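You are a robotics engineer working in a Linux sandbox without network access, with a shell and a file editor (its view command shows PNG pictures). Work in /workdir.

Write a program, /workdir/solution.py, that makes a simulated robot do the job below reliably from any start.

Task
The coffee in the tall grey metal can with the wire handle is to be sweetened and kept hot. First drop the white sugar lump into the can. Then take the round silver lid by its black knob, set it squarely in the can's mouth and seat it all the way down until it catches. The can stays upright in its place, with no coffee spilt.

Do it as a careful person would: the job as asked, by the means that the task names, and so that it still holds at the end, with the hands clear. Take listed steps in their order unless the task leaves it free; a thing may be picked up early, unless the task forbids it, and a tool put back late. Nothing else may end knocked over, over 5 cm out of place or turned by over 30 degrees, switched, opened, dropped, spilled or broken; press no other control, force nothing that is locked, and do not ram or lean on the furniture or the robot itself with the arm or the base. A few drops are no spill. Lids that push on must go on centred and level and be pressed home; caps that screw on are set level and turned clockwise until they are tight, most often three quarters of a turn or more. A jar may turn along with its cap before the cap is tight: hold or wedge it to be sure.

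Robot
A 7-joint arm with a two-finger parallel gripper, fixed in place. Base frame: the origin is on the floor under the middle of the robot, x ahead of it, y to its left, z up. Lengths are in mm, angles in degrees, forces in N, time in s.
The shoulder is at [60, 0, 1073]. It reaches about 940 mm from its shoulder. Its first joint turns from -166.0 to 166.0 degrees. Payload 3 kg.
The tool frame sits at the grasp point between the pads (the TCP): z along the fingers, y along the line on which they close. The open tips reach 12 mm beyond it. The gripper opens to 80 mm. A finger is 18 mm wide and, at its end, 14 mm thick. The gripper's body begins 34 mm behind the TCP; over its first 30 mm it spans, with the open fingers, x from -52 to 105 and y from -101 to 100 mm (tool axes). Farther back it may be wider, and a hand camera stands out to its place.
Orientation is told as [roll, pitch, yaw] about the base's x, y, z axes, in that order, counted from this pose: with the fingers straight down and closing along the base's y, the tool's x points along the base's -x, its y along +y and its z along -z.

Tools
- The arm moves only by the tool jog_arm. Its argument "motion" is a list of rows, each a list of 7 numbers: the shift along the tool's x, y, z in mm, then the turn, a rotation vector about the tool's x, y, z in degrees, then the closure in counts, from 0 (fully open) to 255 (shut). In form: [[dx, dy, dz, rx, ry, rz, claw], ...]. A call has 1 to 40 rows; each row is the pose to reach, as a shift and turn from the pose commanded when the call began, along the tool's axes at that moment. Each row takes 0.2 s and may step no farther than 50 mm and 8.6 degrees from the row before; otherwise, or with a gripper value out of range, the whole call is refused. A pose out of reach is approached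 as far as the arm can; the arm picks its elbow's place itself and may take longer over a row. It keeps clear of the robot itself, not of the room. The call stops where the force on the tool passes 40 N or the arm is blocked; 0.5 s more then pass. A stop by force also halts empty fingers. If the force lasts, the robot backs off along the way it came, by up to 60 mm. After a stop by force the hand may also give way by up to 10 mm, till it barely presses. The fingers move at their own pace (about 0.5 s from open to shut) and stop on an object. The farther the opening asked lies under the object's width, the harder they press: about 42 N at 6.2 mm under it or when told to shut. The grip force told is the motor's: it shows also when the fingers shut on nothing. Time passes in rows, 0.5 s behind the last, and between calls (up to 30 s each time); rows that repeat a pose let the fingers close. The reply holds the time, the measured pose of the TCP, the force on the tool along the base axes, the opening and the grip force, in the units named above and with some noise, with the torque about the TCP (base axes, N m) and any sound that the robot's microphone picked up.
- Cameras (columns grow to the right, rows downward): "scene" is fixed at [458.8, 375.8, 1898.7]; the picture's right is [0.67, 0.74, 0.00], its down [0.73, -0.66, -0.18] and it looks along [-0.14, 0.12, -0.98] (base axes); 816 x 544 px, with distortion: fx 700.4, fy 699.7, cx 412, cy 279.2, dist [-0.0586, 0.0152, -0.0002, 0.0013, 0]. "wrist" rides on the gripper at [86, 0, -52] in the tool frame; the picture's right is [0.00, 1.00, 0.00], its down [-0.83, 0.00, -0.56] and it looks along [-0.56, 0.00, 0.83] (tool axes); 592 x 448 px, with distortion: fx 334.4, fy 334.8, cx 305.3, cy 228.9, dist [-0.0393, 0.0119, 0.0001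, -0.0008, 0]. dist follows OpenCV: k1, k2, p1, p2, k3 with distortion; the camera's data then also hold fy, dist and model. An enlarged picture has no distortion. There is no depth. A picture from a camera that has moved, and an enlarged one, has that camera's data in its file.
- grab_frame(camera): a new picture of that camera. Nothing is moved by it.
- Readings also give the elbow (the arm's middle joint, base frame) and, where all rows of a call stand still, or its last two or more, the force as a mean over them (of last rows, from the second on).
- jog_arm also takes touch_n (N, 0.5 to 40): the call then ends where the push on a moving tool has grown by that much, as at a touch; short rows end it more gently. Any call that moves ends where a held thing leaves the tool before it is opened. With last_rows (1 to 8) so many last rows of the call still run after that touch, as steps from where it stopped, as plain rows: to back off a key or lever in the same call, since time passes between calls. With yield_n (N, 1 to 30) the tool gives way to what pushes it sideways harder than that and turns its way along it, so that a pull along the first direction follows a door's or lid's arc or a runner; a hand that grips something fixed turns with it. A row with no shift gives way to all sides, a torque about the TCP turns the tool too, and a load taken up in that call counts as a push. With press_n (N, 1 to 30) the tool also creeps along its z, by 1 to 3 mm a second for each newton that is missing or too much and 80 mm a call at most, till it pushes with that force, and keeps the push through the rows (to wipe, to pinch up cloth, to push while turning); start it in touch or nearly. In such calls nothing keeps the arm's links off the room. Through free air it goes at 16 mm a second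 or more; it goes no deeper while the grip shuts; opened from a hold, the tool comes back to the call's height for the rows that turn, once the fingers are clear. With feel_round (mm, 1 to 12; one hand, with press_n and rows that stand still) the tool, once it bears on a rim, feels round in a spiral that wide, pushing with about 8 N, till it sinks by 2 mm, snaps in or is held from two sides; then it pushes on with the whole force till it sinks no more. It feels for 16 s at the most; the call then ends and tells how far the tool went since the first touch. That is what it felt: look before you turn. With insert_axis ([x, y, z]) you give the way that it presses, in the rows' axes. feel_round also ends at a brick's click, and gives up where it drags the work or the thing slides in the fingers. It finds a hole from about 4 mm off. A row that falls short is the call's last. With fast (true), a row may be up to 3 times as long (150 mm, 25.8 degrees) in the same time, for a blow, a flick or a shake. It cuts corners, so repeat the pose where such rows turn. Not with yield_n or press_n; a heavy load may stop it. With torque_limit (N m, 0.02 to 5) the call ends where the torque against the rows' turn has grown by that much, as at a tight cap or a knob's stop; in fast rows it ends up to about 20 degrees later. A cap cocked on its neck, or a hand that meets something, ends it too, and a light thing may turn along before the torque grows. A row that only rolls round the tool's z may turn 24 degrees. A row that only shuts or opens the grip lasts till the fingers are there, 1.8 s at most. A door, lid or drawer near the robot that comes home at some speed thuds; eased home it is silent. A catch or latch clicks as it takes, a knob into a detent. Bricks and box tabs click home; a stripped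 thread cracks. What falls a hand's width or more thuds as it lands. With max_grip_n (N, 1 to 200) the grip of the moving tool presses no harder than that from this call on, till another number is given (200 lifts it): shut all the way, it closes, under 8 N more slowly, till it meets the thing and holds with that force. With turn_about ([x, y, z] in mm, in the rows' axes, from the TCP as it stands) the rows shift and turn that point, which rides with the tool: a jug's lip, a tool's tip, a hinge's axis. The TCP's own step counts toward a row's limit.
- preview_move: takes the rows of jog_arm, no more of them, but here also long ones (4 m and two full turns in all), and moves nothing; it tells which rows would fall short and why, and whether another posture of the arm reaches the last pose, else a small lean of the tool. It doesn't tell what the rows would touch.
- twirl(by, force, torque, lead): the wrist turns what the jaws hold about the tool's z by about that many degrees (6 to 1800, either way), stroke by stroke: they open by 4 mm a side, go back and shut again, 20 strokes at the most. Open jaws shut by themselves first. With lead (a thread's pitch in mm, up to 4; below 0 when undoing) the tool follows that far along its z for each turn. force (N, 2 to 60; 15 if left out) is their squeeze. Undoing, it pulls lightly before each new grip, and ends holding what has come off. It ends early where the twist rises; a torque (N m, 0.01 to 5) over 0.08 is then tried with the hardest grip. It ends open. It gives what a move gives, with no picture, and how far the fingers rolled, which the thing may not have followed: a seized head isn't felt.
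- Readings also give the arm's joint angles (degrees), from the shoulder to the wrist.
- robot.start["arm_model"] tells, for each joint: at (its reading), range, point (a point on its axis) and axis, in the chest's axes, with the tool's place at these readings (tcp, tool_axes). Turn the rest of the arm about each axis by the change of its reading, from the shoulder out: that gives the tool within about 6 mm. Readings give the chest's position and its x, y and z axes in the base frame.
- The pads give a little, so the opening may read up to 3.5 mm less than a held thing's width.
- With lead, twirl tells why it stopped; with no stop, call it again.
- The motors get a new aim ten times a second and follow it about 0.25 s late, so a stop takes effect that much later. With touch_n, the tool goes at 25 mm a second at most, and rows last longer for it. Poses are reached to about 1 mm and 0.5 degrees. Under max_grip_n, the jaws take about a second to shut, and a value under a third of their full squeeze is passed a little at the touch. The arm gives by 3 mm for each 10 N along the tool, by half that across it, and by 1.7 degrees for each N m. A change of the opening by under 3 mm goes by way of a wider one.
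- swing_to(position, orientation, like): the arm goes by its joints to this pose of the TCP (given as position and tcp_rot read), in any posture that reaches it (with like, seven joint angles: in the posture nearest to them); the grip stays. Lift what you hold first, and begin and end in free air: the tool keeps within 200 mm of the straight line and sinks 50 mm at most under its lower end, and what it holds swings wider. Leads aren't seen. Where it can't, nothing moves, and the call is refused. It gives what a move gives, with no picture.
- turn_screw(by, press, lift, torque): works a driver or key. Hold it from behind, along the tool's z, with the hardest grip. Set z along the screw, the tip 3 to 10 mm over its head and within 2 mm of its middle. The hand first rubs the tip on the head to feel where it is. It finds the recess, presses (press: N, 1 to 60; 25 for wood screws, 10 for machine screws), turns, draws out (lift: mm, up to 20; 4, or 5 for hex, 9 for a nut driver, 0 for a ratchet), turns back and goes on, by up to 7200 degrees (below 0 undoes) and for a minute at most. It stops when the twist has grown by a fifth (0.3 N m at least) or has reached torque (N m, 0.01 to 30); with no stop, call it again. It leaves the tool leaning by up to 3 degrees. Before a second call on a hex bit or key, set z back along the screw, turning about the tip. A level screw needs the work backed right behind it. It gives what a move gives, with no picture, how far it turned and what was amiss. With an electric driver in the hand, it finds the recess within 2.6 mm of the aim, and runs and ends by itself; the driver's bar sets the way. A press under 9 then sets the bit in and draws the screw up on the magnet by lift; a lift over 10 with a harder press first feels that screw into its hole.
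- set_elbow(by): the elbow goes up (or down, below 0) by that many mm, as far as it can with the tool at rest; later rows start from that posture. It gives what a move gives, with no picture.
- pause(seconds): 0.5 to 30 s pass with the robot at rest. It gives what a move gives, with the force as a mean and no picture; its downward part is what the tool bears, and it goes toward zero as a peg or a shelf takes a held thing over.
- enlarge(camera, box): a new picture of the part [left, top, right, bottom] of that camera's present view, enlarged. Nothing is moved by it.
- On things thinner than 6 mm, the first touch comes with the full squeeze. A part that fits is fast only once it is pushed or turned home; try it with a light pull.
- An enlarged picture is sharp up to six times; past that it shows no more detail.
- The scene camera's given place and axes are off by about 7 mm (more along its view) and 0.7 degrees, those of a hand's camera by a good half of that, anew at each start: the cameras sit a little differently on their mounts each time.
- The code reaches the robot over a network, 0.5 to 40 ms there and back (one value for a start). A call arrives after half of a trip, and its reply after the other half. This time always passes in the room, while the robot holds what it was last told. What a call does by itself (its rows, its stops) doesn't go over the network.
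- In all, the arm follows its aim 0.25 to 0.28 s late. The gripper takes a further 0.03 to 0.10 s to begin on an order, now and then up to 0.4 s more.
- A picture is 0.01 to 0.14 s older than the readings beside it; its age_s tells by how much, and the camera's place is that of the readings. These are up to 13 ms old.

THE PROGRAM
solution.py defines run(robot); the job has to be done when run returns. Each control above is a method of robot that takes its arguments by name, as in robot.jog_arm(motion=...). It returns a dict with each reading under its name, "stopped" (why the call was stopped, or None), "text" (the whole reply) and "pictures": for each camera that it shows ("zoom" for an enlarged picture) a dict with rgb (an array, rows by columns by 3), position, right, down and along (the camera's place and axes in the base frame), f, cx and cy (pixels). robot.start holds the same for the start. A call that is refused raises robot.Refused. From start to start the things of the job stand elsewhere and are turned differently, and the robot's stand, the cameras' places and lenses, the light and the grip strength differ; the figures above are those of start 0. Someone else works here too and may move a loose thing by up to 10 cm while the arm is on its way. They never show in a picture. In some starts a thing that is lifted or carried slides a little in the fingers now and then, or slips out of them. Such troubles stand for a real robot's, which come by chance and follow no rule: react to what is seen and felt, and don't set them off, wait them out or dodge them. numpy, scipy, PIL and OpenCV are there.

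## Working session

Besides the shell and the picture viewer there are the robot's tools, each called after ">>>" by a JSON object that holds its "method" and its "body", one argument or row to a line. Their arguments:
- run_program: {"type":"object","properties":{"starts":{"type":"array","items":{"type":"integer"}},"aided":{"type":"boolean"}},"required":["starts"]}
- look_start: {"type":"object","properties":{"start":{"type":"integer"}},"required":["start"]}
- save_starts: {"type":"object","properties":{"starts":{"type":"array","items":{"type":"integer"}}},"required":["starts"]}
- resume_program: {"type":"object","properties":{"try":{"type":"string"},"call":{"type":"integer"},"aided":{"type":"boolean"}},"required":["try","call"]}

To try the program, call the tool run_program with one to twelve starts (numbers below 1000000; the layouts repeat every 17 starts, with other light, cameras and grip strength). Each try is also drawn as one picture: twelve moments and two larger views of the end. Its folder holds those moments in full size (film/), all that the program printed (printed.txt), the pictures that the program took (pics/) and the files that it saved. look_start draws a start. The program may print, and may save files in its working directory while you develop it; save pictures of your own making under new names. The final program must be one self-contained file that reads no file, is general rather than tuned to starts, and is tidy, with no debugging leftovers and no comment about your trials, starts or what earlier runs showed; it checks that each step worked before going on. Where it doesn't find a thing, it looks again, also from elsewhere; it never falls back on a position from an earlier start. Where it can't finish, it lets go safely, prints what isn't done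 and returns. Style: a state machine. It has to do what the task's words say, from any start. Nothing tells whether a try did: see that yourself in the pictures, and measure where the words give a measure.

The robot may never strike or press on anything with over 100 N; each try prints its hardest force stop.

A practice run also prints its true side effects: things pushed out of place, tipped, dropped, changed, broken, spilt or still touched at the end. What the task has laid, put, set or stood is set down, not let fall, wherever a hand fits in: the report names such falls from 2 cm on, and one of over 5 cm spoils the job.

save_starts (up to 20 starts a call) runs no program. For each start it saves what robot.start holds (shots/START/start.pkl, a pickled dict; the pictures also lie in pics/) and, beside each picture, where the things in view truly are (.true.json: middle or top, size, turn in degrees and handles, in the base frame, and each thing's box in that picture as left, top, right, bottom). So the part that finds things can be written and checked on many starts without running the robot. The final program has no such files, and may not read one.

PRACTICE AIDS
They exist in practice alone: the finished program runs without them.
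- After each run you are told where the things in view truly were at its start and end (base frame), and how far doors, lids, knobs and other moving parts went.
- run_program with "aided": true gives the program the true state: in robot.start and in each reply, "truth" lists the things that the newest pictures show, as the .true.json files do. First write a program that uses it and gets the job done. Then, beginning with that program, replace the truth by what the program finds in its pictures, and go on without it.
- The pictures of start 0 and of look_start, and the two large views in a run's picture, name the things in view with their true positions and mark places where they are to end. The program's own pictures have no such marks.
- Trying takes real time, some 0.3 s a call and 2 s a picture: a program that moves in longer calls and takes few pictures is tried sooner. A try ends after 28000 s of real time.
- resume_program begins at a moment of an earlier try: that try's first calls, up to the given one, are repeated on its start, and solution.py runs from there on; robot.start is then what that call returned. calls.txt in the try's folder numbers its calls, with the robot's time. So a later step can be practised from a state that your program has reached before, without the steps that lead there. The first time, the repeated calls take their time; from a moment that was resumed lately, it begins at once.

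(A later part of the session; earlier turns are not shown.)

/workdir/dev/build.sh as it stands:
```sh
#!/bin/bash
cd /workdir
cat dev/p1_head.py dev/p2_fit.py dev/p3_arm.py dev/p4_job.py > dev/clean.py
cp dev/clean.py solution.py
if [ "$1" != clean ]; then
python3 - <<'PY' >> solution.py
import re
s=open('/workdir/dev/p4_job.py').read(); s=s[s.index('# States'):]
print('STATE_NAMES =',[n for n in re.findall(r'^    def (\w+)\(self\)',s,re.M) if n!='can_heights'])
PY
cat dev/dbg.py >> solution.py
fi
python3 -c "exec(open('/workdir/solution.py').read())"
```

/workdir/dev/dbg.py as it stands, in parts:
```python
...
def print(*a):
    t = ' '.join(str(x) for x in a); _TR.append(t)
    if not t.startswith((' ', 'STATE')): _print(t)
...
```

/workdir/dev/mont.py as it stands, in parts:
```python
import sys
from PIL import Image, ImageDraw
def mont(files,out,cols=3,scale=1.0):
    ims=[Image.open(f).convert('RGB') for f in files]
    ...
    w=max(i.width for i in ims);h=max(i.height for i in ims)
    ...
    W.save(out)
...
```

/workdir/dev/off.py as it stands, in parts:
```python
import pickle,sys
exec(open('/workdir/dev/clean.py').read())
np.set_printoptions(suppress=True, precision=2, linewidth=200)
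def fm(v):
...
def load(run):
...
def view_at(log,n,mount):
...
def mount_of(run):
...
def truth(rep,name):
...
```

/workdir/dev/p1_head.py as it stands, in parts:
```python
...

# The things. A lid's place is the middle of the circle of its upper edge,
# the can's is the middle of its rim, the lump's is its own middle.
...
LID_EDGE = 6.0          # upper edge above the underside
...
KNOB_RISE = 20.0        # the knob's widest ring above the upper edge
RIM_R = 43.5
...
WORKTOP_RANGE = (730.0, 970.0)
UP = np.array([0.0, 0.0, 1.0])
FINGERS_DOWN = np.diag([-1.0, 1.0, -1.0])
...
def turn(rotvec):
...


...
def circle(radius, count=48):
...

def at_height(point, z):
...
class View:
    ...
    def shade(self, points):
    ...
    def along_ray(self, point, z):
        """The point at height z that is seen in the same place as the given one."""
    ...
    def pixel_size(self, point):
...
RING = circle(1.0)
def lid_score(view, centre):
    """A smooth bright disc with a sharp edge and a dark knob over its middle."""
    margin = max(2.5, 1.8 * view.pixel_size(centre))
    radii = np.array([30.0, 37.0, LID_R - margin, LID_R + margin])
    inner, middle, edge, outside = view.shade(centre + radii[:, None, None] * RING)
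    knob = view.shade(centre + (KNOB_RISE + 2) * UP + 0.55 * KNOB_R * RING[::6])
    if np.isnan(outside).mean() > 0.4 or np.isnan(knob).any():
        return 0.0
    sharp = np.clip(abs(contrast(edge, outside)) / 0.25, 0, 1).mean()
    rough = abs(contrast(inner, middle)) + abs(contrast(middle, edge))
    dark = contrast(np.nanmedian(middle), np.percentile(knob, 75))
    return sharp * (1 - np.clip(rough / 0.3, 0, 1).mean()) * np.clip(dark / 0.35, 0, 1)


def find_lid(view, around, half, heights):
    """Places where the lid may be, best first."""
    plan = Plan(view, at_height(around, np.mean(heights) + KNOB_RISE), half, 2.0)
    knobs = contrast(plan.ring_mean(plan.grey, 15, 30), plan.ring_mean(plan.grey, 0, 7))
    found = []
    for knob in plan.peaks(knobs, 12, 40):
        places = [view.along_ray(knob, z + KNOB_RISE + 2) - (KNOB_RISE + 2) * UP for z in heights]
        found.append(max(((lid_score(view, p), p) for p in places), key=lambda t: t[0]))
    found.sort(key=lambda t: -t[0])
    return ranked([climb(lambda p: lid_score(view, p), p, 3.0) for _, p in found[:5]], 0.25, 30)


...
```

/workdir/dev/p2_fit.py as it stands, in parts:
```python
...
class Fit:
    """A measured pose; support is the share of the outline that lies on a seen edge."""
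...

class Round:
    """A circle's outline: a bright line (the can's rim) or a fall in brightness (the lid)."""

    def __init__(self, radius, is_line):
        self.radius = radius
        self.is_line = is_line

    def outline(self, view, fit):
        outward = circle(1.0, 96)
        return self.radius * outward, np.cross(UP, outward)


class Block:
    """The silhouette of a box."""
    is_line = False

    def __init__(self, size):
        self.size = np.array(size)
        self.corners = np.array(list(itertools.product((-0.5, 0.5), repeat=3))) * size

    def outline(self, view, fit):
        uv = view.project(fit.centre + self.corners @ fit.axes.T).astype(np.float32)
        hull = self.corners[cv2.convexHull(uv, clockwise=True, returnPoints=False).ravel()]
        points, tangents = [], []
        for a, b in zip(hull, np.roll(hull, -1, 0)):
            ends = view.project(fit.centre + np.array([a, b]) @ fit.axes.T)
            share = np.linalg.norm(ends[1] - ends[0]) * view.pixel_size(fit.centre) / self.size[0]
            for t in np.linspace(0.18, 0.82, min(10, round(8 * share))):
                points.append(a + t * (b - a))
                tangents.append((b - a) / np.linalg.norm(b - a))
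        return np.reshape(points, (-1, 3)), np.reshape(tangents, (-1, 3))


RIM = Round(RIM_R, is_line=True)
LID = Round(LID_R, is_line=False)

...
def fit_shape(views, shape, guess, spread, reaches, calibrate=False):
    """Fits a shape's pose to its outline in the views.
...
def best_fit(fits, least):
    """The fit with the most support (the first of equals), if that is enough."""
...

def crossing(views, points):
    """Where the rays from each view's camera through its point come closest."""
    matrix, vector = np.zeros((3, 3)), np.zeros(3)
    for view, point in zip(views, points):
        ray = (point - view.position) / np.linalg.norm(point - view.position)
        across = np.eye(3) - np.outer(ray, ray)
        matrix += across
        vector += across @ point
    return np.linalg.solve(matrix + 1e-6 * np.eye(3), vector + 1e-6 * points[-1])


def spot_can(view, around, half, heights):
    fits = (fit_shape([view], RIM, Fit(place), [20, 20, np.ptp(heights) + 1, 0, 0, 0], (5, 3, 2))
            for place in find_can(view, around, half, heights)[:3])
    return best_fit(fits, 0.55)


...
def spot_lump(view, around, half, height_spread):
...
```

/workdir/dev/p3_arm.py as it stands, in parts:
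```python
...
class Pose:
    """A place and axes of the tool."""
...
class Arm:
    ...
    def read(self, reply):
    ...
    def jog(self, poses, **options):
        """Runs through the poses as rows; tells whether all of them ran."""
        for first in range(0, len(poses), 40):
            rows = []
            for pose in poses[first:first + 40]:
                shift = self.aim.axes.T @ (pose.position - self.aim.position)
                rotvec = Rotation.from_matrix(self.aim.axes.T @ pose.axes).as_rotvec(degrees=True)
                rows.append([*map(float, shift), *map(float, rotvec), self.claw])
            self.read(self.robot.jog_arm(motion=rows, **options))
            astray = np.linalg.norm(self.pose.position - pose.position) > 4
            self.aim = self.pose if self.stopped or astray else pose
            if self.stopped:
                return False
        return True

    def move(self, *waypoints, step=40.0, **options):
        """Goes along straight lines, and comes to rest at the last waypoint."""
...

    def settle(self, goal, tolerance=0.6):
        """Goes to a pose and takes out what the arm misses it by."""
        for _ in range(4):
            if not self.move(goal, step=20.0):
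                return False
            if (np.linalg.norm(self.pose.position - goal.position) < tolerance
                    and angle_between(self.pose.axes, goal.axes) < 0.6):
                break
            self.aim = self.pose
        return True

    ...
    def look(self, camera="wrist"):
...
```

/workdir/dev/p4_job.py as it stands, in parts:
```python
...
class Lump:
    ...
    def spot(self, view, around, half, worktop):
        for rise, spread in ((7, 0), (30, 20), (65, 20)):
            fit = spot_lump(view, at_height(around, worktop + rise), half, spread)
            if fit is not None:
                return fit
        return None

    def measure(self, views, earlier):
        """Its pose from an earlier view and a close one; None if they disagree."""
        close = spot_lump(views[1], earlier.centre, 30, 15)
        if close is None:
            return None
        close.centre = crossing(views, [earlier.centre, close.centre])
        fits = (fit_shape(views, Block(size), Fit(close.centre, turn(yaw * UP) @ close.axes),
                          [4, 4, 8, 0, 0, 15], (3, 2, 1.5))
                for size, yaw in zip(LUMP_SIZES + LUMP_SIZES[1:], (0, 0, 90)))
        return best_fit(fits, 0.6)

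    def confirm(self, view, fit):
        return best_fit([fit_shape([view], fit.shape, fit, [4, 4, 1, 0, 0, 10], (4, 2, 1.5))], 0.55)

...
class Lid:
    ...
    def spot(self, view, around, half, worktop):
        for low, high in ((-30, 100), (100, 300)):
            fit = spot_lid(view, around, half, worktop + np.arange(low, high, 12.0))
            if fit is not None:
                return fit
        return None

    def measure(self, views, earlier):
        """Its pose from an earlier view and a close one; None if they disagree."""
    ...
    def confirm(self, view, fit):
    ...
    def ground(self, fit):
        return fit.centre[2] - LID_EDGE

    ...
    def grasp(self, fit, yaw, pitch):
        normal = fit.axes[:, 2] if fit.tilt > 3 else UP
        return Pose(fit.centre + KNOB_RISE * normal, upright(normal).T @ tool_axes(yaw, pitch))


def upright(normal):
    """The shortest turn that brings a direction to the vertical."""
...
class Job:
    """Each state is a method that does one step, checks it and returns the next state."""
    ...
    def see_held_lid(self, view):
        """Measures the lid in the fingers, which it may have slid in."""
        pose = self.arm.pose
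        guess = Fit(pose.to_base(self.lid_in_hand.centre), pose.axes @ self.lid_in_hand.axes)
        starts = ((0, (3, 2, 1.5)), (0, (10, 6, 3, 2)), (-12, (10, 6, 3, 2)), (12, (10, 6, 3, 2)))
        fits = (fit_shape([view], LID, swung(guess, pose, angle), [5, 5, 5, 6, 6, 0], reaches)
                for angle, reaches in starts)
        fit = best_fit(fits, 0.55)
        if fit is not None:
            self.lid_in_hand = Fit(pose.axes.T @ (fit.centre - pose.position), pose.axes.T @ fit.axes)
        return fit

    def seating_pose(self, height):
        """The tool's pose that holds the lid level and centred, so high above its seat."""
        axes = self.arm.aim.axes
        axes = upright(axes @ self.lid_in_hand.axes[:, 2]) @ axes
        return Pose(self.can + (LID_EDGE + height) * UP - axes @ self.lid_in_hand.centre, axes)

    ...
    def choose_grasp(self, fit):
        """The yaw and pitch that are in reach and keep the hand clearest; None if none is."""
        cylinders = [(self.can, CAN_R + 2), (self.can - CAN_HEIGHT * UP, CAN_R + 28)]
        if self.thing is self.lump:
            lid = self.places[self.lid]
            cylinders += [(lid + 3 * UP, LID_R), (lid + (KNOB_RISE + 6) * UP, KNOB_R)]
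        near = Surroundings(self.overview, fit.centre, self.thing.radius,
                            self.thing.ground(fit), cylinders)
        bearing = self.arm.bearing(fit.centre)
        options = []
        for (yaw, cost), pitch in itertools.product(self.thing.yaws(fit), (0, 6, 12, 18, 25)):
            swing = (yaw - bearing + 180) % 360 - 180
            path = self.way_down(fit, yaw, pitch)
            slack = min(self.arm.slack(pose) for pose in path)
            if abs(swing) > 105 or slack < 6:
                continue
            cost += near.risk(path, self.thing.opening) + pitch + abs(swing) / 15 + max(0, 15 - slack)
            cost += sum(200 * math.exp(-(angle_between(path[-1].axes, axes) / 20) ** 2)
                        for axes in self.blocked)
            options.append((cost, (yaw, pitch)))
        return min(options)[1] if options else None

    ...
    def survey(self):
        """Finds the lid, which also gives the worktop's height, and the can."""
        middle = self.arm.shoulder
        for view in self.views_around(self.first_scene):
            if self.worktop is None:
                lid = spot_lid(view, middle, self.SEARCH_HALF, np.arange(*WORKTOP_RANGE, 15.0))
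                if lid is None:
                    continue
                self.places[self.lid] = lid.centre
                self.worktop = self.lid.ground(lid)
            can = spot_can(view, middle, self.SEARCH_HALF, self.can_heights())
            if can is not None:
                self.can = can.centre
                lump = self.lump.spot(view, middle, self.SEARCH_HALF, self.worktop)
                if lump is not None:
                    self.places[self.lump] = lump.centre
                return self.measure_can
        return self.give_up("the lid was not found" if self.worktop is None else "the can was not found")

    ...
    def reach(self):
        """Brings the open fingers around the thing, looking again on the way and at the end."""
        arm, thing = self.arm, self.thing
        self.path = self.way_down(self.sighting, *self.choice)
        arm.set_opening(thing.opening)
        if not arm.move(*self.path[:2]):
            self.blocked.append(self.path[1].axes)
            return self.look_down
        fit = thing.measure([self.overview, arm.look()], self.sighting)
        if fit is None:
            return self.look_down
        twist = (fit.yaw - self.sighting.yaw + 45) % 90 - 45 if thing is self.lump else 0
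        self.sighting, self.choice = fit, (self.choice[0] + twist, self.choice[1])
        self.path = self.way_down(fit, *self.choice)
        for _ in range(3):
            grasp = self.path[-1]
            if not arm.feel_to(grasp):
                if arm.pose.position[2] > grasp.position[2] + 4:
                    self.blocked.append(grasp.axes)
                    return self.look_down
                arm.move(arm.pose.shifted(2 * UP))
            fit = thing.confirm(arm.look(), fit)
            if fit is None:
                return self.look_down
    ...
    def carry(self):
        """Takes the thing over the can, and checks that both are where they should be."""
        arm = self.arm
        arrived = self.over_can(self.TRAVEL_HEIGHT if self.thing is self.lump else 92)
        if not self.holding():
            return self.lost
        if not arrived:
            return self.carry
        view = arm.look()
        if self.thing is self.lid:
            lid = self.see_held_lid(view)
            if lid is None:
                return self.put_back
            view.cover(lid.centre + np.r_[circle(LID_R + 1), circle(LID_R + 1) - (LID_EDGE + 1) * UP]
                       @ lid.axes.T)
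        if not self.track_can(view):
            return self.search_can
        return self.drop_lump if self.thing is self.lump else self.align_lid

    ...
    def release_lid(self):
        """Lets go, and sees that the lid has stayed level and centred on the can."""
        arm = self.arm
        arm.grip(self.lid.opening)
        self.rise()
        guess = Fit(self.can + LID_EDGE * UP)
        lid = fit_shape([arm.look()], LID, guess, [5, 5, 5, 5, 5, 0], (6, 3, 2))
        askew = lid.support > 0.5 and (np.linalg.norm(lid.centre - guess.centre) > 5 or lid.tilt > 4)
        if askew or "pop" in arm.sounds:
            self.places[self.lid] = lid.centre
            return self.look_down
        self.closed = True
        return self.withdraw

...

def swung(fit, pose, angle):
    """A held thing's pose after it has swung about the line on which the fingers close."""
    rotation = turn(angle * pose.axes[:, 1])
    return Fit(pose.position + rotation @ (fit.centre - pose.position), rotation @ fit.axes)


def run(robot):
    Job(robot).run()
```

View /workdir/pics/t.png

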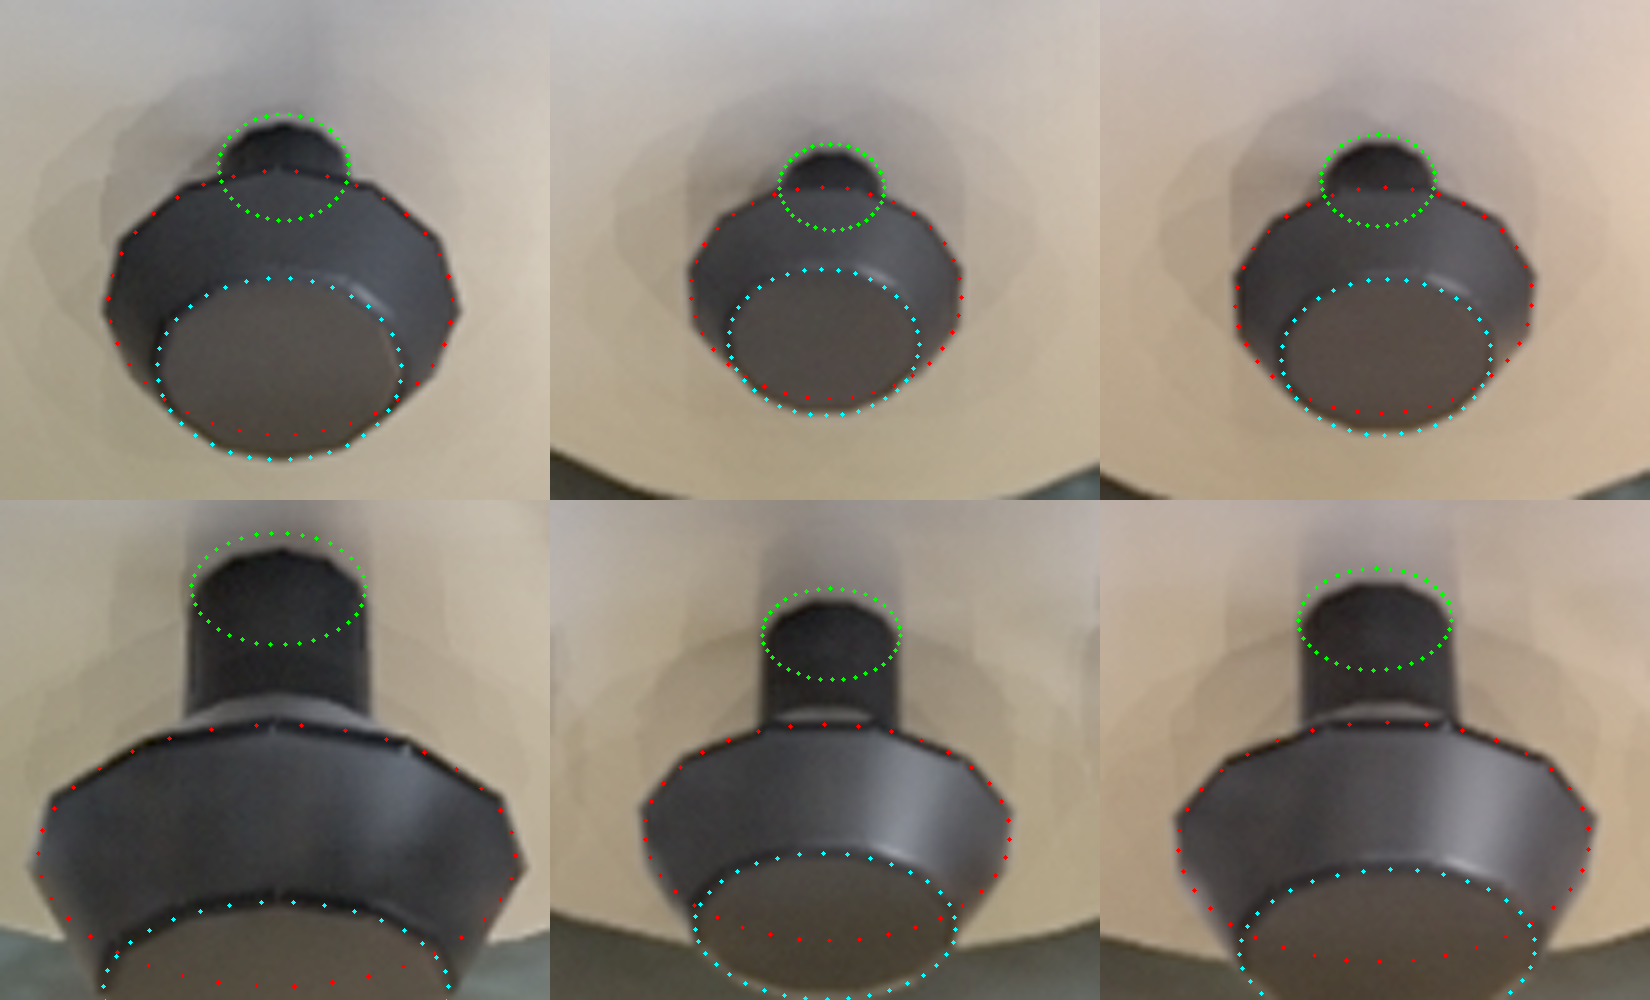

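```bash
cd /workdir; python3 - <<'E'
def sub(p,pairs):
    s=open(p).read()
    for a,b in pairs:
        assert s.count(a)==1,(p,a,s.count(a))
        s=s.replace(a,b)
    open(p,'w').write(s)
open('dev/ed.py','w').write('''def sub(p,pairs):
    p='/workdir/dev/'+p
    s=open(p).read()
    for a,b in pairs:
        assert s.count(a)==1,(p,a,s.count(a))
        s=s.replace(a,b)
    open(p,'w').write(s)
def between(p,a,b,new):
    p='/workdir/dev/'+p
    s=open(p).read(); i=s.index(a); j=s.index(b,i)
    open(p,'w').write(s[:i]+new+s[j:])
''')
E
python3 - <<'E'
import sys; sys.path.insert(0,'/workdir/dev')
from ed import *
between('p1_head.py','# The things.','RIM_R =','''# The things. The lid's place is the middle of its knob's widest ring, the can's
# is the middle of its rim, and the lump's is its own middle.
LID_R = 47.5
KNOB_R = 11.5
STEM_R = 4.8
STEM_DROP = 14.8        # from the lid's place down to the foot of the knob's stem,
EDGE_DROP = 20.0        # to the lid's upper edge,
LID_DROP = 26.0         # and to its underside
''')
sub('p1_head.py',[
('view.shade(centre + radii[:, None, None] * RING)\n    knob = view.shade(centre + (KNOB_RISE + 2) * UP + 0.55 * KNOB_R * RING[::6])',
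 'view.shade(centre - EDGE_DROP * UP + radii[:, None, None] * RING)\n    knob = view.shade(centre + 2 * UP + 6.0 * RING[::6])'),
('np.mean(heights) + KNOB_RISE), half','np.mean(heights)), half'),
('view.along_ray(knob, z + KNOB_RISE + 2) - (KNOB_RISE + 2) * UP for','view.along_ray(knob, z + 2) - 2 * UP for'),
])
between('p2_fit.py','class Round:','class Block:','''class Rim:
    """The can's rim, a bright line."""
    is_line = True

    def outline(self, view, fit):
        outward = circle(1.0, 96)
        return RIM_R * outward, np.cross(UP, outward)


class KnobbedDisc:
    """The lid's bright edge and, from close by, the near side of its dark knob and stem."""
    is_line = False

    def outline(self, view, fit):
        outward = circle(1.0, 96)
        points, bright_to_dark = [LID_R * outward - EDGE_DROP * UP], [outward]
        if view.pixel_size(fit.centre) < 0.5:
            sight = at_height(fit.axes.T @ (view.position - fit.centre), 0)
            facing = outward[::2] @ sight / np.linalg.norm(sight)
            ring = outward[::2][(facing > 0.1) & (facing < 0.82)]
            stem = outward[::2][facing > 0.3]
            points += [KNOB_R * ring, STEM_R * stem - STEM_DROP * UP]
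            bright_to_dark += [-ring, -stem]
        return np.concatenate(points), np.cross(UP, np.concatenate(bright_to_dark))


''')
sub('p2_fit.py',[('RIM = Round(RIM_R, is_line=True)\nLID = Round(LID_R, is_line=False)','RIM = Rim()\nLID = KnobbedDisc()')])
between('p2_fit.py','def crossing(','def spot_can(','')
sub('p3_arm.py',[('pose.position) > 4\n','pose.position) > 8\n'),('tolerance=0.6','tolerance=1.0'),('for _ in range(4):\n            if not self.move(goal','for _ in range(3):\n            if not self.move(goal')])
between('p4_job.py','''    def measure(self, views, earlier):''','''    def confirm(''','''    def measure(self, view, earlier):
        return spot_lump(view, earlier.centre, 30, 15)

''')
between('p4_job.py','''    def measure(self, views, earlier):''','''    def confirm(''','''    def measure(self, view, earlier):
        return best_fit([fit_shape([view], LID, earlier, [8, 8, 8, 5, 5, 0], (10, 5, 3, 2))], 0.55)

''')
sub('p4_job.py',[
('((-30, 100), (100, 300))','((-10, 120), (120, 320))'),
('return fit.centre[2] - LID_EDGE','return fit.centre[2] - LID_DROP'),
('Pose(fit.centre + KNOB_RISE * normal, upright','Pose(fit.centre - normal, upright'),
('(LID_EDGE + height) * UP','(LID_DROP + height) * UP'),
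('[(lid + 3 * UP, LID_R), (lid + (KNOB_RISE + 6) * UP, KNOB_R)]','[(lid - STEM_DROP * UP, LID_R), (lid + 6 * UP, KNOB_R)]'),
('np.arange(*WORKTOP_RANGE, 15.0))','LID_DROP + np.arange(*WORKTOP_RANGE, 15.0))'),
('thing.measure([self.overview, arm.look()], self.sighting)','thing.measure(arm.look(), self.sighting)'),
('''np.r_[circle(LID_R + 1), circle(LID_R + 1) - (LID_EDGE + 1) * UP]
                       @ lid.axes.T)''','''np.r_[circle(LID_R + 1) - EDGE_DROP * UP, circle(LID_R + 1) - LID_DROP * UP]
                       @ lid.axes.T)'''),
('Fit(self.can + LID_EDGE * UP)','Fit(self.can + LID_DROP * UP)'),
])
between('p4_job.py','        starts = ((0, (3, 2, 1.5))','        if fit is not None:\n            self.lid_in_hand','''        swings = ((0, 0), (8, 0), (-8, 0), (0, 8), (0, -8), (0, 18), (0, -18))
        guesses = (Fit(guess.centre, turn(pose.axes[:, :2] @ swing) @ guess.axes) for swing in swings)
        fit = best_fit((fit_shape([view], LID, guess, [3, 3, 4, 8, 8, 0], (6, 4, 2, 1.5))
                        for guess in guesses), 0.55)
''')
between('p4_job.py','def swung(','def run(robot)','')
E
dev/build.sh; cat > dev/t3.py <<'E'
exec(open('/workdir/dev/off.py').read())
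import time
for run in sys.argv[1:]:
    log=load(run); m=mount_of(run); print(run)
    for n,(name,k,rep) in enumerate(log):
        if name=='grab_frame' and k['camera']=='wrist':
            v,arm=view_at(log,n,m)
            if 20<arm.opening<24 and arm.pose.position[2]>900:
                j=Job.__new__(Job); j.arm=arm; j.lid_in_hand=Fit([0,0,0],FINGERS_DOWN.T)
                t0=time.time(); f=j.see_held_lid(v); t=truth(rep,'milk can lid')
                e=Rotation.from_matrix(upright(FINGERS_DOWN@j.lid_in_hand.axes[:,2])).as_rotvec(degrees=True)
                print(n,fm(f),'| mid',f and f.centre-10*f.axes[:,2],'true',t and (t['centre'],t['tilt']),'inhand',j.lid_in_hand.centre,e[:2],round(time.time()-t0,2))
E
python3 dev/t3.py 010 011_start2 011_start3
```

```text
010
35 Fit([ 523.91  511.48 1173.2 ] yaw 47.4 tilt 7.0 sup 0.88 ) | mid [ 524.85  510.7  1163.27] true None inhand [-1.03 -0.7   2.6 ] [6.89 0.45] 0.31
40 Fit([ 524.75  513.3  1121.79] yaw 47.4 tilt 5.2 sup 0.76 ) | mid [ 524.22  512.57 1111.83] true None inhand [-1.3  -0.67  2.63] [6.93 0.8 ] 0.3
45 Fit([ 524.32  512.45 1111.56] yaw 46.2 tilt 3.0 sup 0.83 ) | mid [ 523.8   512.51 1101.57] true None inhand [-1.1  -0.85  2.7 ] [ 8.36 -0.24] 0.29
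011_start2
35 Fit([ 449.76  513.38 1176.12] yaw 52.4 tilt 4.3 sup 0.87 ) | mid [ 450.27  512.85 1166.15] true ([450.0, 513.0, 1166.0], 4) inhand [-0.12  0.15  1.07] [ 4.11 -0.67] 0.28
40 Fit([ 450.8   513.21 1121.4 ] yaw 52.1 tilt 0.2 sup 0.88 ) | mid [ 450.84  513.21 1111.4 ] true ([451.0, 513.0, 1111.0], 1) inhand [-0.23  0.62  0.94] [ 4.27 -0.46] 0.26
45 Fit([ 452.82  511.36 1115.57] yaw 52.4 tilt 0.9 sup 0.84 ) | mid [ 452.68  511.31 1105.57] true ([453.0, 511.0, 1105.0], 1) inhand [-0.6   0.24  0.86] [ 4.22 -0.91] 0.29
011_start3
38 Fit([ 524.81  510.21 1173.11] yaw 46.7 tilt 7.4 sup 0.87 ) | mid [ 523.91  511.13 1163.2 ] true ([523.0, 511.0, 1162.0], 7) inhand [-1.47 -0.56  1.69] [-7.45  0.3 ] 0.26
43 Fit([ 524.14  511.83 1119.62] yaw 48.0 tilt 3.9 sup 0.86 ) | mid [ 523.47  511.92 1109.64] true ([523.0, 512.0, 1108.0], 4) inhand [-0.79 -0.61  1.81] [-7.71 -0.14] 0.25
48 Fit([ 522.94  511.71 1115.72] yaw 47.6 tilt 2.4 sup 0.88 ) | mid [ 522.66  511.4  1105.73] true ([522.0, 512.0, 1104.0], 3) inhand [-0.84 -0.62  1.65] [-7.77 -0.  ] 0.27
50 Fit([ 523.84  511.63 1114.98] yaw 48.7 tilt 0.5 sup 0.88 ) | mid [ 523.86  511.72 1104.98] true ([523.0, 512.0, 1104.0], 0) inhand [-0.99 -0.69  1.73] [-7.78  0.17] 0.25
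```

>>> {"method": "run_program", "body": {
  "starts": [1,4,5,6,7,8,9,10],
  "aided": true
}}

```text
start 1: the program ran to its end; ended at 70 s after 45 calls; force stops 0; side effects: none; picture: runs/014_start1/film.png
truly, at the start (base frame, mm): sugar lump middle [262.0, 503.0, 857.0], turned 101.0 degrees; milk can middle [453.0, 512.0, 997.0], turned -135.0 degrees; milk can bail middle [520.0, 445.0, 1048.0], turned to -100.0 degrees (shut -100.0, open 0.0)
truly, at the end (base frame, mm): milk can middle [452.0, 512.0, 997.0], turned -135.0 degrees; milk can lid middle [452.0, 512.0, 1098.0], turned -158.0 degrees; milk can bail middle [519.0, 445.0, 1048.0], turned to -100.0 degrees (shut -100.0, open 0.0); medium ring knob middle [448.0, 335.0, 876.0], turned to 0.0 degrees (shut 0.0, open 170.0)
truly, parts that move: milk can bail turns from -100 (shut) to 0 (open) degrees: -100 at the start, -100 to -100 on the way, -100 at the end; medium ring knob turns from 0 (shut) to 170 (open) degrees: 0 at the start, 0 to 0 on the way, 0 at the end; large ring knob turns from 0 (shut) to 170 (open) degrees: 0 at the start, 0 to 0 on the way, 0 at the end; wok ring knob turns from 0 (shut) to 170 (open) degrees: 0 at the start, 0 to 0 on the way, 0 at the end; lighter button slides from 0 (shut) to 4 (open) mm: -0 at the start, -0 to -0 on the way, -0 at the end; flask pump slides from 0 (shut) to 22 (open) mm: -0 at the start, -0 to -0 on the way, -0 at the end; crockery cupboard right drawer slides from 0 (shut) to 359 (open) mm: 0 at the start, 0 to 0 on the way, 0 at the end
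Done: the sugar is in the coffee and the lid has caught.
survey measure_can look_down reach grasp carry drop_lump sweeten_done look_down reach grasp carry align_lid press_lid release_lid withdraw

start 4: the program ran to its end; ended at 74 s after 50 calls; force stops 0; side effects: none; picture: runs/014_start4/film.png
truly, at the start (base frame, mm): sugar lump middle [458.0, 631.0, 857.0], turned 97.0 degrees; milk can middle [523.0, 441.0, 997.0], turned -135.0 degrees
truly, at the end (base frame, mm): milk can middle [523.0, 441.0, 997.0], turned -135.0 degrees; milk can lid middle [523.0, 441.0, 1098.0], turned -151.0 degrees; milk can bail middle [590.0, 374.0, 1048.0], turned to -100.0 degrees (shut -100.0, open 0.0); medium ring knob middle [519.0, 264.0, 876.0], turned to 0.0 degrees (shut 0.0, open 170.0)
truly, parts that move: milk can bail turns from -100 (shut) to 0 (open) degrees: -100 at the start, -100 to -100 on the way, -100 at the end; medium ring knob turns from 0 (shut) to 170 (open) degrees: 0 at the start, 0 to 0 on the way, 0 at the end; large ring knob turns from 0 (shut) to 170 (open) degrees: 0 at the start, 0 to 0 on the way, 0 at the end; wok ring knob turns from 0 (shut) to 170 (open) degrees: 0 at the start, 0 to 0 on the way, 0 at the end; simmer ring knob turns from 0 (shut) to 170 (open) degrees: 0 at the start, 0 to 0 on the way, 0 at the end; flask pump slides from 0 (shut) to 22 (open) mm: -0 at the start, -0 to -0 on the way, -0 at the end; lighter button slides from 0 (shut) to 4 (open) mm: -0 at the start, -0 to -0 on the way, -0 at the end; crockery cupboard right drawer slides from 0 (shut) to 359 (open) mm: 0 at the start, 0 to 0 on the way, 0 at the end
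Done: the sugar is in the coffee and the lid has caught.
survey measure_can look_down reach grasp carry drop_lump sweeten_done look_down reach grasp carry align_lid press_lid release_lid withdraw

start 5: the program ran to its end; ended at 74 s after 49 calls; force stops 0; side effects: none; picture: runs/014_start5/film.png
truly, at the start (base frame, mm): sugar lump middle [314.0, 506.0, 857.0], turned -140.0 degrees; milk can middle [523.0, 512.0, 997.0], turned -135.0 degrees
truly, at the end (base frame, mm): milk can middle [523.0, 512.0, 997.0], turned -135.0 degrees; milk can lid middle [523.0, 512.0, 1098.0], turned -147.0 degrees; milk can bail middle [590.0, 445.0, 1048.0], turned to -100.0 degrees (shut -100.0, open 0.0); medium ring knob middle [519.0, 335.0, 876.0], turned to 0.0 degrees (shut 0.0, open 170.0)
truly, parts that move: milk can bail turns from -100 (shut) to 0 (open) degrees: -100 at the start, -100 to -100 on the way, -100 at the end; medium ring knob turns from 0 (shut) to 170 (open) degrees: 0 at the start, 0 to 0 on the way, 0 at the end; large ring knob turns from 0 (shut) to 170 (open) degrees: 0 at the start, 0 to 0 on the way, 0 at the end; wok ring knob turns from 0 (shut) to 170 (open) degrees: 0 at the start, 0 to 0 on the way, 0 at the end; simmer ring knob turns from 0 (shut) to 170 (open) degrees: 0 at the start, 0 to 0 on the way, 0 at the end; lighter button slides from 0 (shut) to 4 (open) mm: -0 at the start, -0 to -0 on the way, -0 at the end; pot cupboard left door turns from 0 (shut) to 100 (open) degrees: 0 at the start, 0 to 0 on the way, 0 at the end; crockery cupboard right drawer slides from 0 (shut) to 359 (open) mm: 0 at the start, 0 to 0 on the way, 0 at the end
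Done: the sugar is in the coffee and the lid has caught.
survey measure_can look_down reach grasp carry drop_lump sweeten_done look_down reach grasp carry align_lid press_lid release_lid withdraw

start 6: the program ran to its end; ended at 41 s after 31 calls; force stops 0; side effects: none; picture: runs/014_start6/film.png
truly, at the start (base frame, mm): sugar lump middle [405.0, 735.0, 857.0], turned 85.0 degrees; milk can middle [559.0, 477.0, 997.0], turned -135.0 degrees
truly, at the end (base frame, mm): sugar lump middle [405.0, 735.0, 857.0], turned 85.0 degrees; milk can middle [559.0, 477.0, 997.0], turned -135.0 degrees; milk can bail middle [626.0, 410.0, 1048.0], turned to -100.0 degrees (shut -100.0, open 0.0)
truly, parts that move: milk can bail turns from -100 (shut) to 0 (open) degrees: -100 at the start, -100 to -100 on the way, -100 at the end; medium ring knob turns from 0 (shut) to 170 (open) degrees: 0 at the start, 0 to 0 on the way, 0 at the end; large ring knob turns from 0 (shut) to 170 (open) degrees: 0 at the start, 0 to 0 on the way, 0 at the end; wok ring knob turns from 0 (shut) to 170 (open) degrees: 0 at the start, 0 to 0 on the way, 0 at the end
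Giving up: too many tries at 'measure_can' with the sugar lump.
Not done: the sugar lump is not in the can.
Not done: the lid is not seated on the can.
survey measure_can search_can measure_can search_can measure_can search_can measure_can search_can measure_can search_can measure_can search_can measure_can search_can measure_can search_can measure_can search_can measure_can search_can

start 7: the program ran to its end; ended at 74 s after 48 calls; force stops 0; side effects: none; picture: runs/014_start7/film.png
truly, at the start (base frame, mm): sugar lump middle [187.0, 607.0, 857.0], turned -7.0 degrees; milk can middle [488.0, 477.0, 997.0], turned -135.0 degrees
truly, at the end (base frame, mm): milk can middle [488.0, 477.0, 997.0], turned -135.0 degrees; milk can lid middle [488.0, 477.0, 1098.0], turned -162.0 degrees; milk can bail middle [555.0, 410.0, 1048.0], turned to -100.0 degrees (shut -100.0, open 0.0); medium ring knob middle [484.0, 299.0, 876.0], turned to 0.0 degrees (shut 0.0, open 170.0)
truly, parts that move: milk can bail turns from -100 (shut) to 0 (open) degrees: -100 at the start, -100 to -100 on the way, -100 at the end; medium ring knob turns from 0 (shut) to 170 (open) degrees: 0 at the start, 0 to 0 on the way, 0 at the end; large ring knob turns from 0 (shut) to 170 (open) degrees: 0 at the start, 0 to 0 on the way, 0 at the end; wok ring knob turns from 0 (shut) to 170 (open) degrees: 0 at the start, 0 to 0 on the way, 0 at the end; simmer ring knob turns from 0 (shut) to 170 (open) degrees: 0 at the start, 0 to 0 on the way, 0 at the end; lighter button slides from 0 (shut) to 4 (open) mm: -0 at the start, -0 to -0 on the way, -0 at the end; crockery cupboard right drawer slides from 0 (shut) to 359 (open) mm: 0 at the start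, 0 to 0 on the way, 0 at the end
Done: the sugar is in the coffee and the lid has caught.
survey measure_can look_down reach grasp carry drop_lump sweeten_done look_down reach grasp carry align_lid press_lid release_lid withdraw

start 8: the program ran to its end; ended at 41 s after 31 calls; force stops 0; side effects: none; picture: runs/014_start8/film.png
truly, at the start (base frame, mm): sugar lump middle [331.0, 734.0, 857.0], turned 175.0 degrees; milk can middle [488.0, 477.0, 997.0], turned -135.0 degrees; milk can bail middle [555.0, 410.0, 1048.0], turned to -100.0 degrees (shut -100.0, open 0.0)
truly, at the end (base frame, mm): sugar lump middle [331.0, 734.0, 857.0], turned 175.0 degrees; milk can middle [488.0, 477.0, 997.0], turned -135.0 degrees; milk can bail middle [555.0, 410.0, 1048.0], turned to -100.0 degrees (shut -100.0, open 0.0); medium ring knob middle [484.0, 299.0, 876.0], turned to 0.0 degrees (shut 0.0, open 170.0)
truly, parts that move: milk can bail turns from -100 (shut) to 0 (open) degrees: -100 at the start, -100 to -100 on the way, -100 at the end; medium ring knob turns from 0 (shut) to 170 (open) degrees: 0 at the start, 0 to 0 on the way, 0 at the end; large ring knob turns from 0 (shut) to 170 (open) degrees: 0 at the start, 0 to 0 on the way, 0 at the end; wok ring knob turns from 0 (shut) to 170 (open) degrees: 0 at the start, 0 to 0 on the way, 0 at the end
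Giving up: too many tries at 'measure_can' with the sugar lump.
Not done: the sugar lump is not in the can.
Not done: the lid is not seated on the can.
survey measure_can search_can measure_can search_can measure_can search_can measure_can search_can measure_can search_can measure_can search_can measure_can search_can measure_can search_can measure_can search_can measure_can search_can

start 9: the program ran to its end; ended at 77 s after 52 calls; force stops 0; side effects: none; picture: runs/014_start9/film.png
truly, at the start (base frame, mm): sugar lump middle [543.0, 246.0, 857.0], turned -35.0 degrees; milk can middle [682.0, -8.0, 997.0], turned 180.0 degrees; milk can bail middle [682.0, -103.0, 1048.0], turned to -100.0 degrees (shut -100.0, open 0.0)
truly, at the end (base frame, mm): milk can middle [682.0, -8.0, 997.0], turned -180.0 degrees; milk can lid middle [682.0, -8.0, 1098.0], turned 149.0 degrees; milk can bail middle [682.0, -103.0, 1048.0], turned to -100.0 degrees (shut -100.0, open 0.0); medium ring knob middle [554.0, -130.0, 876.0], turned to 0.0 degrees (shut 0.0, open 170.0)
truly, parts that move: milk can bail turns from -100 (shut) to 0 (open) degrees: -100 at the start, -100 to -100 on the way, -100 at the end; medium ring knob turns from 0 (shut) to 170 (open) degrees: 0 at the start, 0 to 0 on the way, 0 at the end; large ring knob turns from 0 (shut) to 170 (open) degrees: 0 at the start, 0 to 0 on the way, 0 at the end; wok ring knob turns from 0 (shut) to 170 (open) degrees: 0 at the start, 0 to 0 on the way, 0 at the end; lighter button slides from 0 (shut) to 4 (open) mm: -0 at the start, -0 to -0 on the way, -0 at the end; crockery cupboard right drawer slides from 0 (shut) to 359 (open) mm: 0 at the start, 0 to 0 on the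 way, 0 at the end; simmer ring knob turns from 0 (shut) to 170 (open) degrees: 0 at the start, 0 to 0 on the way, 0 at the end
Done: the sugar is in the coffee and the lid has caught.
survey measure_can look_down reach look_down reach grasp carry drop_lump sweeten_done look_down reach grasp carry align_lid press_lid release_lid withdraw

start 10: the program ran to its end; ended at 70 s after 45 calls; force stops 0; side effects: none; picture: runs/014_start10/film.png
truly, at the start (base frame, mm): sugar lump middle [419.0, 544.0, 857.0], turned 74.0 degrees; milk can middle [488.0, 406.0, 997.0], turned -135.0 degrees; milk can bail middle [555.0, 339.0, 1048.0], turned to -100.0 degrees (shut -100.0, open 0.0)
truly, at the end (base frame, mm): milk can middle [488.0, 406.0, 997.0], turned -135.0 degrees; milk can lid middle [488.0, 406.0, 1098.0], turned -149.0 degrees; milk can bail middle [555.0, 339.0, 1048.0], turned to -100.0 degrees (shut -100.0, open 0.0); medium ring knob middle [484.0, 229.0, 876.0], turned to 0.0 degrees (shut 0.0, open 170.0)
truly, parts that move: milk can bail turns from -100 (shut) to 0 (open) degrees: -100 at the start, -100 to -100 on the way, -100 at the end; medium ring knob turns from 0 (shut) to 170 (open) degrees: 0 at the start, 0 to 0 on the way, 0 at the end; large ring knob turns from 0 (shut) to 170 (open) degrees: 0 at the start, 0 to 0 on the way, 0 at the end; wok ring knob turns from 0 (shut) to 170 (open) degrees: 0 at the start, 0 to 0 on the way, 0 at the end; simmer ring knob turns from 0 (shut) to 170 (open) degrees: 0 at the start, 0 to 0 on the way, 0 at the end; lighter button slides from 0 (shut) to 4 (open) mm: -0 at the start, -0 to -0 on the way, -0 at the end; crockery cupboard right drawer slides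 from 0 (shut) to 359 (open) mm: 0 at the start, 0 to 0 on the way, 0 at the end
Done: the sugar is in the coffee and the lid has caught.
survey measure_can look_down reach grasp carry drop_lump sweeten_done look_down reach grasp carry align_lid press_lid release_lid withdraw
```

```bash
cd /workdir; for s in 6 8; do head -13 runs/014_start$s/trace.txt | cut -c1-160; done; sed -n 16,36p runs/014_start9/trace.txt | cut -c1-200;  python3 dev/mont.py 3 0.8 runs/014_start6/pics/003_wrist.png runs/014_start8/pics/003_wrist.png runs/014_start9/pics/003_wrist.png runs/014_start9/pics/01[2-9]_wrist.png
```

```text
STATE survey sugar lump worktop None can None
    spot_lid -> Fit([376.9 653.2 896.5] yaw 0.0 tilt 0.0 sup 1.00)
    spot_can -> Fit([ 546.6  484.2 1096. ] yaw 0.0 tilt 0.0 sup 0.89)
    spot_lump -> Fit([393.2 744.3 877.5] yaw -4.0 tilt 0.0 sup 1.00)
STATE measure_can sugar lump worktop 870.5 can [ 546.6  484.2 1096. ]
  #1 jog_arm 14  t=6.0 p=[529.6, 467.5, 1180.7] r=[0.1, 0.1, 44.9] F=[0.65, 0.33, 0.47] w=79.8 g=0.1
  #2 grab_frame {'camera': 'wrist'} [('lump', 405.0, 735.0, 857.0, 85.0, 0), ('can', 559.0, 477.0, 997.0, -135.0, 0), ('lid', 389.0, 643.0, 866.0, -135.0, 0)]
    spot_can -> None
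STATE search_can sugar lump worktop 870.5 can [ 546.6  484.2 1096. ]
  #3 grab_frame {'camera': 'scene'} [('lump', 405.0, 735.0, 857.0, 85.0, 0), ('can', 559.0, 477.0, 997.0, -135.0, 0), ('lid', 389.0, 643.0, 866.0, -135.0, 0)]
    spot_can -> Fit([ 546.8  484.2 1092.6] yaw 0.0 tilt 0.0 sup 0.64)
STATE measure_can sugar lump worktop 870.5 can [ 546.8  484.2 1096. ]
  #4 jog_arm 3  t=9.3 p=[530.3, 468.3, 1180.4] r=[0.1, 0.1, 44.9] F=[-0.12, 0.15, -0.04] w=79.8 g=0.0
STATE survey sugar lump worktop None can None
    spot_lid -> Fit([320.7 669.1 885.5] yaw 0.0 tilt 0.0 sup 1.00)
    spot_can -> Fit([ 489.   496.4 1088.5] yaw 0.0 tilt 0.0 sup 0.92)
    spot_lump -> Fit([333.5 759.8 868.5] yaw 83.3 tilt 0.0 sup 1.00)
STATE measure_can sugar lump worktop 859.5 can [ 489.   496.4 1088.5]
  #1 jog_arm 12  t=5.8 p=[473.3, 476.7, 1176.1] r=[-0.2, 0.2, 49.3] F=[0.7, 0.02, -0.04] w=79.9 g=0.0
  #2 grab_frame {'camera': 'wrist'} [('lump', 331.0, 734.0, 857.0, 175.0, 0), ('can', 488.0, 477.0, 997.0, -135.0, 0), ('lid', 318.0, 643.0, 866.0, -135.0, 0)]
    spot_can -> None
STATE search_can sugar lump worktop 859.5 can [ 489.   496.4 1088.5]
  #3 grab_frame {'camera': 'scene'} [('lump', 331.0, 734.0, 857.0, 175.0, 0), ('can', 488.0, 477.0, 997.0, -135.0, 0), ('lid', 318.0, 643.0, 866.0, -135.0, 0)]
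    spot_can -> Fit([ 489.   496.4 1087.4] yaw 0.0 tilt 0.0 sup 0.68)
STATE measure_can sugar lump worktop 859.5 can [ 489.   496.4 1088.5]
  #4 jog_arm 3  t=9.2 p=[473.1, 476.8, 1176.1] r=[-0.2, 0.2, 49.2] F=[-0.07, 0.14, -0.19] w=79.9 g=0.1
STATE look_down sugar lump worktop 856.4 can [ 682.3   -7.5 1082.4]
  #9 jog_arm 10  t=16.9 p=[525.4, 233.2, 1158.4] r=[-0.2, -0.1, 26.8] F=[-0.41, 0.67, -0.05] w=80.1 g=0.0
  #10 grab_frame {'camera': 'wrist'} [('lump', 543.0, 246.0, 857.0, -35.0, 0), ('can', 682.0, -8.0, 997.0, 180.0, 0), ('lid', 680.0, 230.0, 866.0, -180.0, 0)]
    spot_lid -> Fit([678.3 228.6 877.7] yaw 0.0 tilt 0.4 sup 1.00)
    spot_lump -> Fit([542.4 245.1 858.7] yaw -36.5 tilt 0.0 sup 1.00)
    choose_grasp -> (53.53614940769751, 0)
STATE reach sugar lump worktop 851.7 can [ 682.3   -7.5 1082.4]
  #11 jog_arm 13  t=20.5 p=[542.3, 245.4, 915.0] r=[-0.1, 0.0, 53.4] F=[0.3, 0.11, -0.27] w=34.0 g=0.1
  #12 grab_frame {'camera': 'wrist'} [('lump', 543.0, 246.0, 857.0, -35.0, 0), ('can', 682.0, -8.0, 997.0, 180.0, 0), ('lid', 680.0, 230.0, 866.0, -180.0, 0)]
    spot_lump -> None
    measure -> None
STATE look_down sugar lump worktop 851.7 can [ 682.3   -7.5 1082.4]
  #13 jog_arm 9  t=23.1 p=[545.1, 245.2, 1157.1] r=[-0.1, 0.0, 53.4] F=[-0.45, 0.13, 0.76] w=34.0 g=0.1
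  #14 jog_arm 6  t=24.8 p=[502.1, 224.8, 1157.6] r=[0.0, -0.1, 26.7] F=[-0.31, 0.06, -0.06] w=79.8 g=0.0
  #15 grab_frame {'camera': 'wrist'} [('lump', 543.0, 246.0, 857.0, -35.0, 0), ('can', 682.0, -8.0, 997.0, 180.0, 0), ('lid', 680.0, 230.0, 866.0, -180.0, 0)]
    spot_lid -> Fit([678.  228.6 878. ] yaw 0.0 tilt 0.4 sup 1.00)
    spot_lump -> Fit([542.4 245.1 859. ] yaw -36.8 tilt 0.0 sup 1.00)
    choose_grasp -> (53.15437665741843, 0)
STATE reach sugar lump worktop 852.0 can [ 682.3   -7.5 1082.4]
  #16 jog_arm 13  t=28.3 p=[540.7, 247.1, 916.7] r=[0.1, 0.2, 53.2] F=[0.45, 0.24, -0.82] w=34.2 g=0.0
  #17 grab_frame {'camera': 'wrist'} [('lump', 543.0, 246.0, 857.0, -35.0, 0), ('can', 682.0, -8.0, 997.0, 180.0, 0), ('lid', 680.0, 230.0, 866.0, -180.0, 0)]
```

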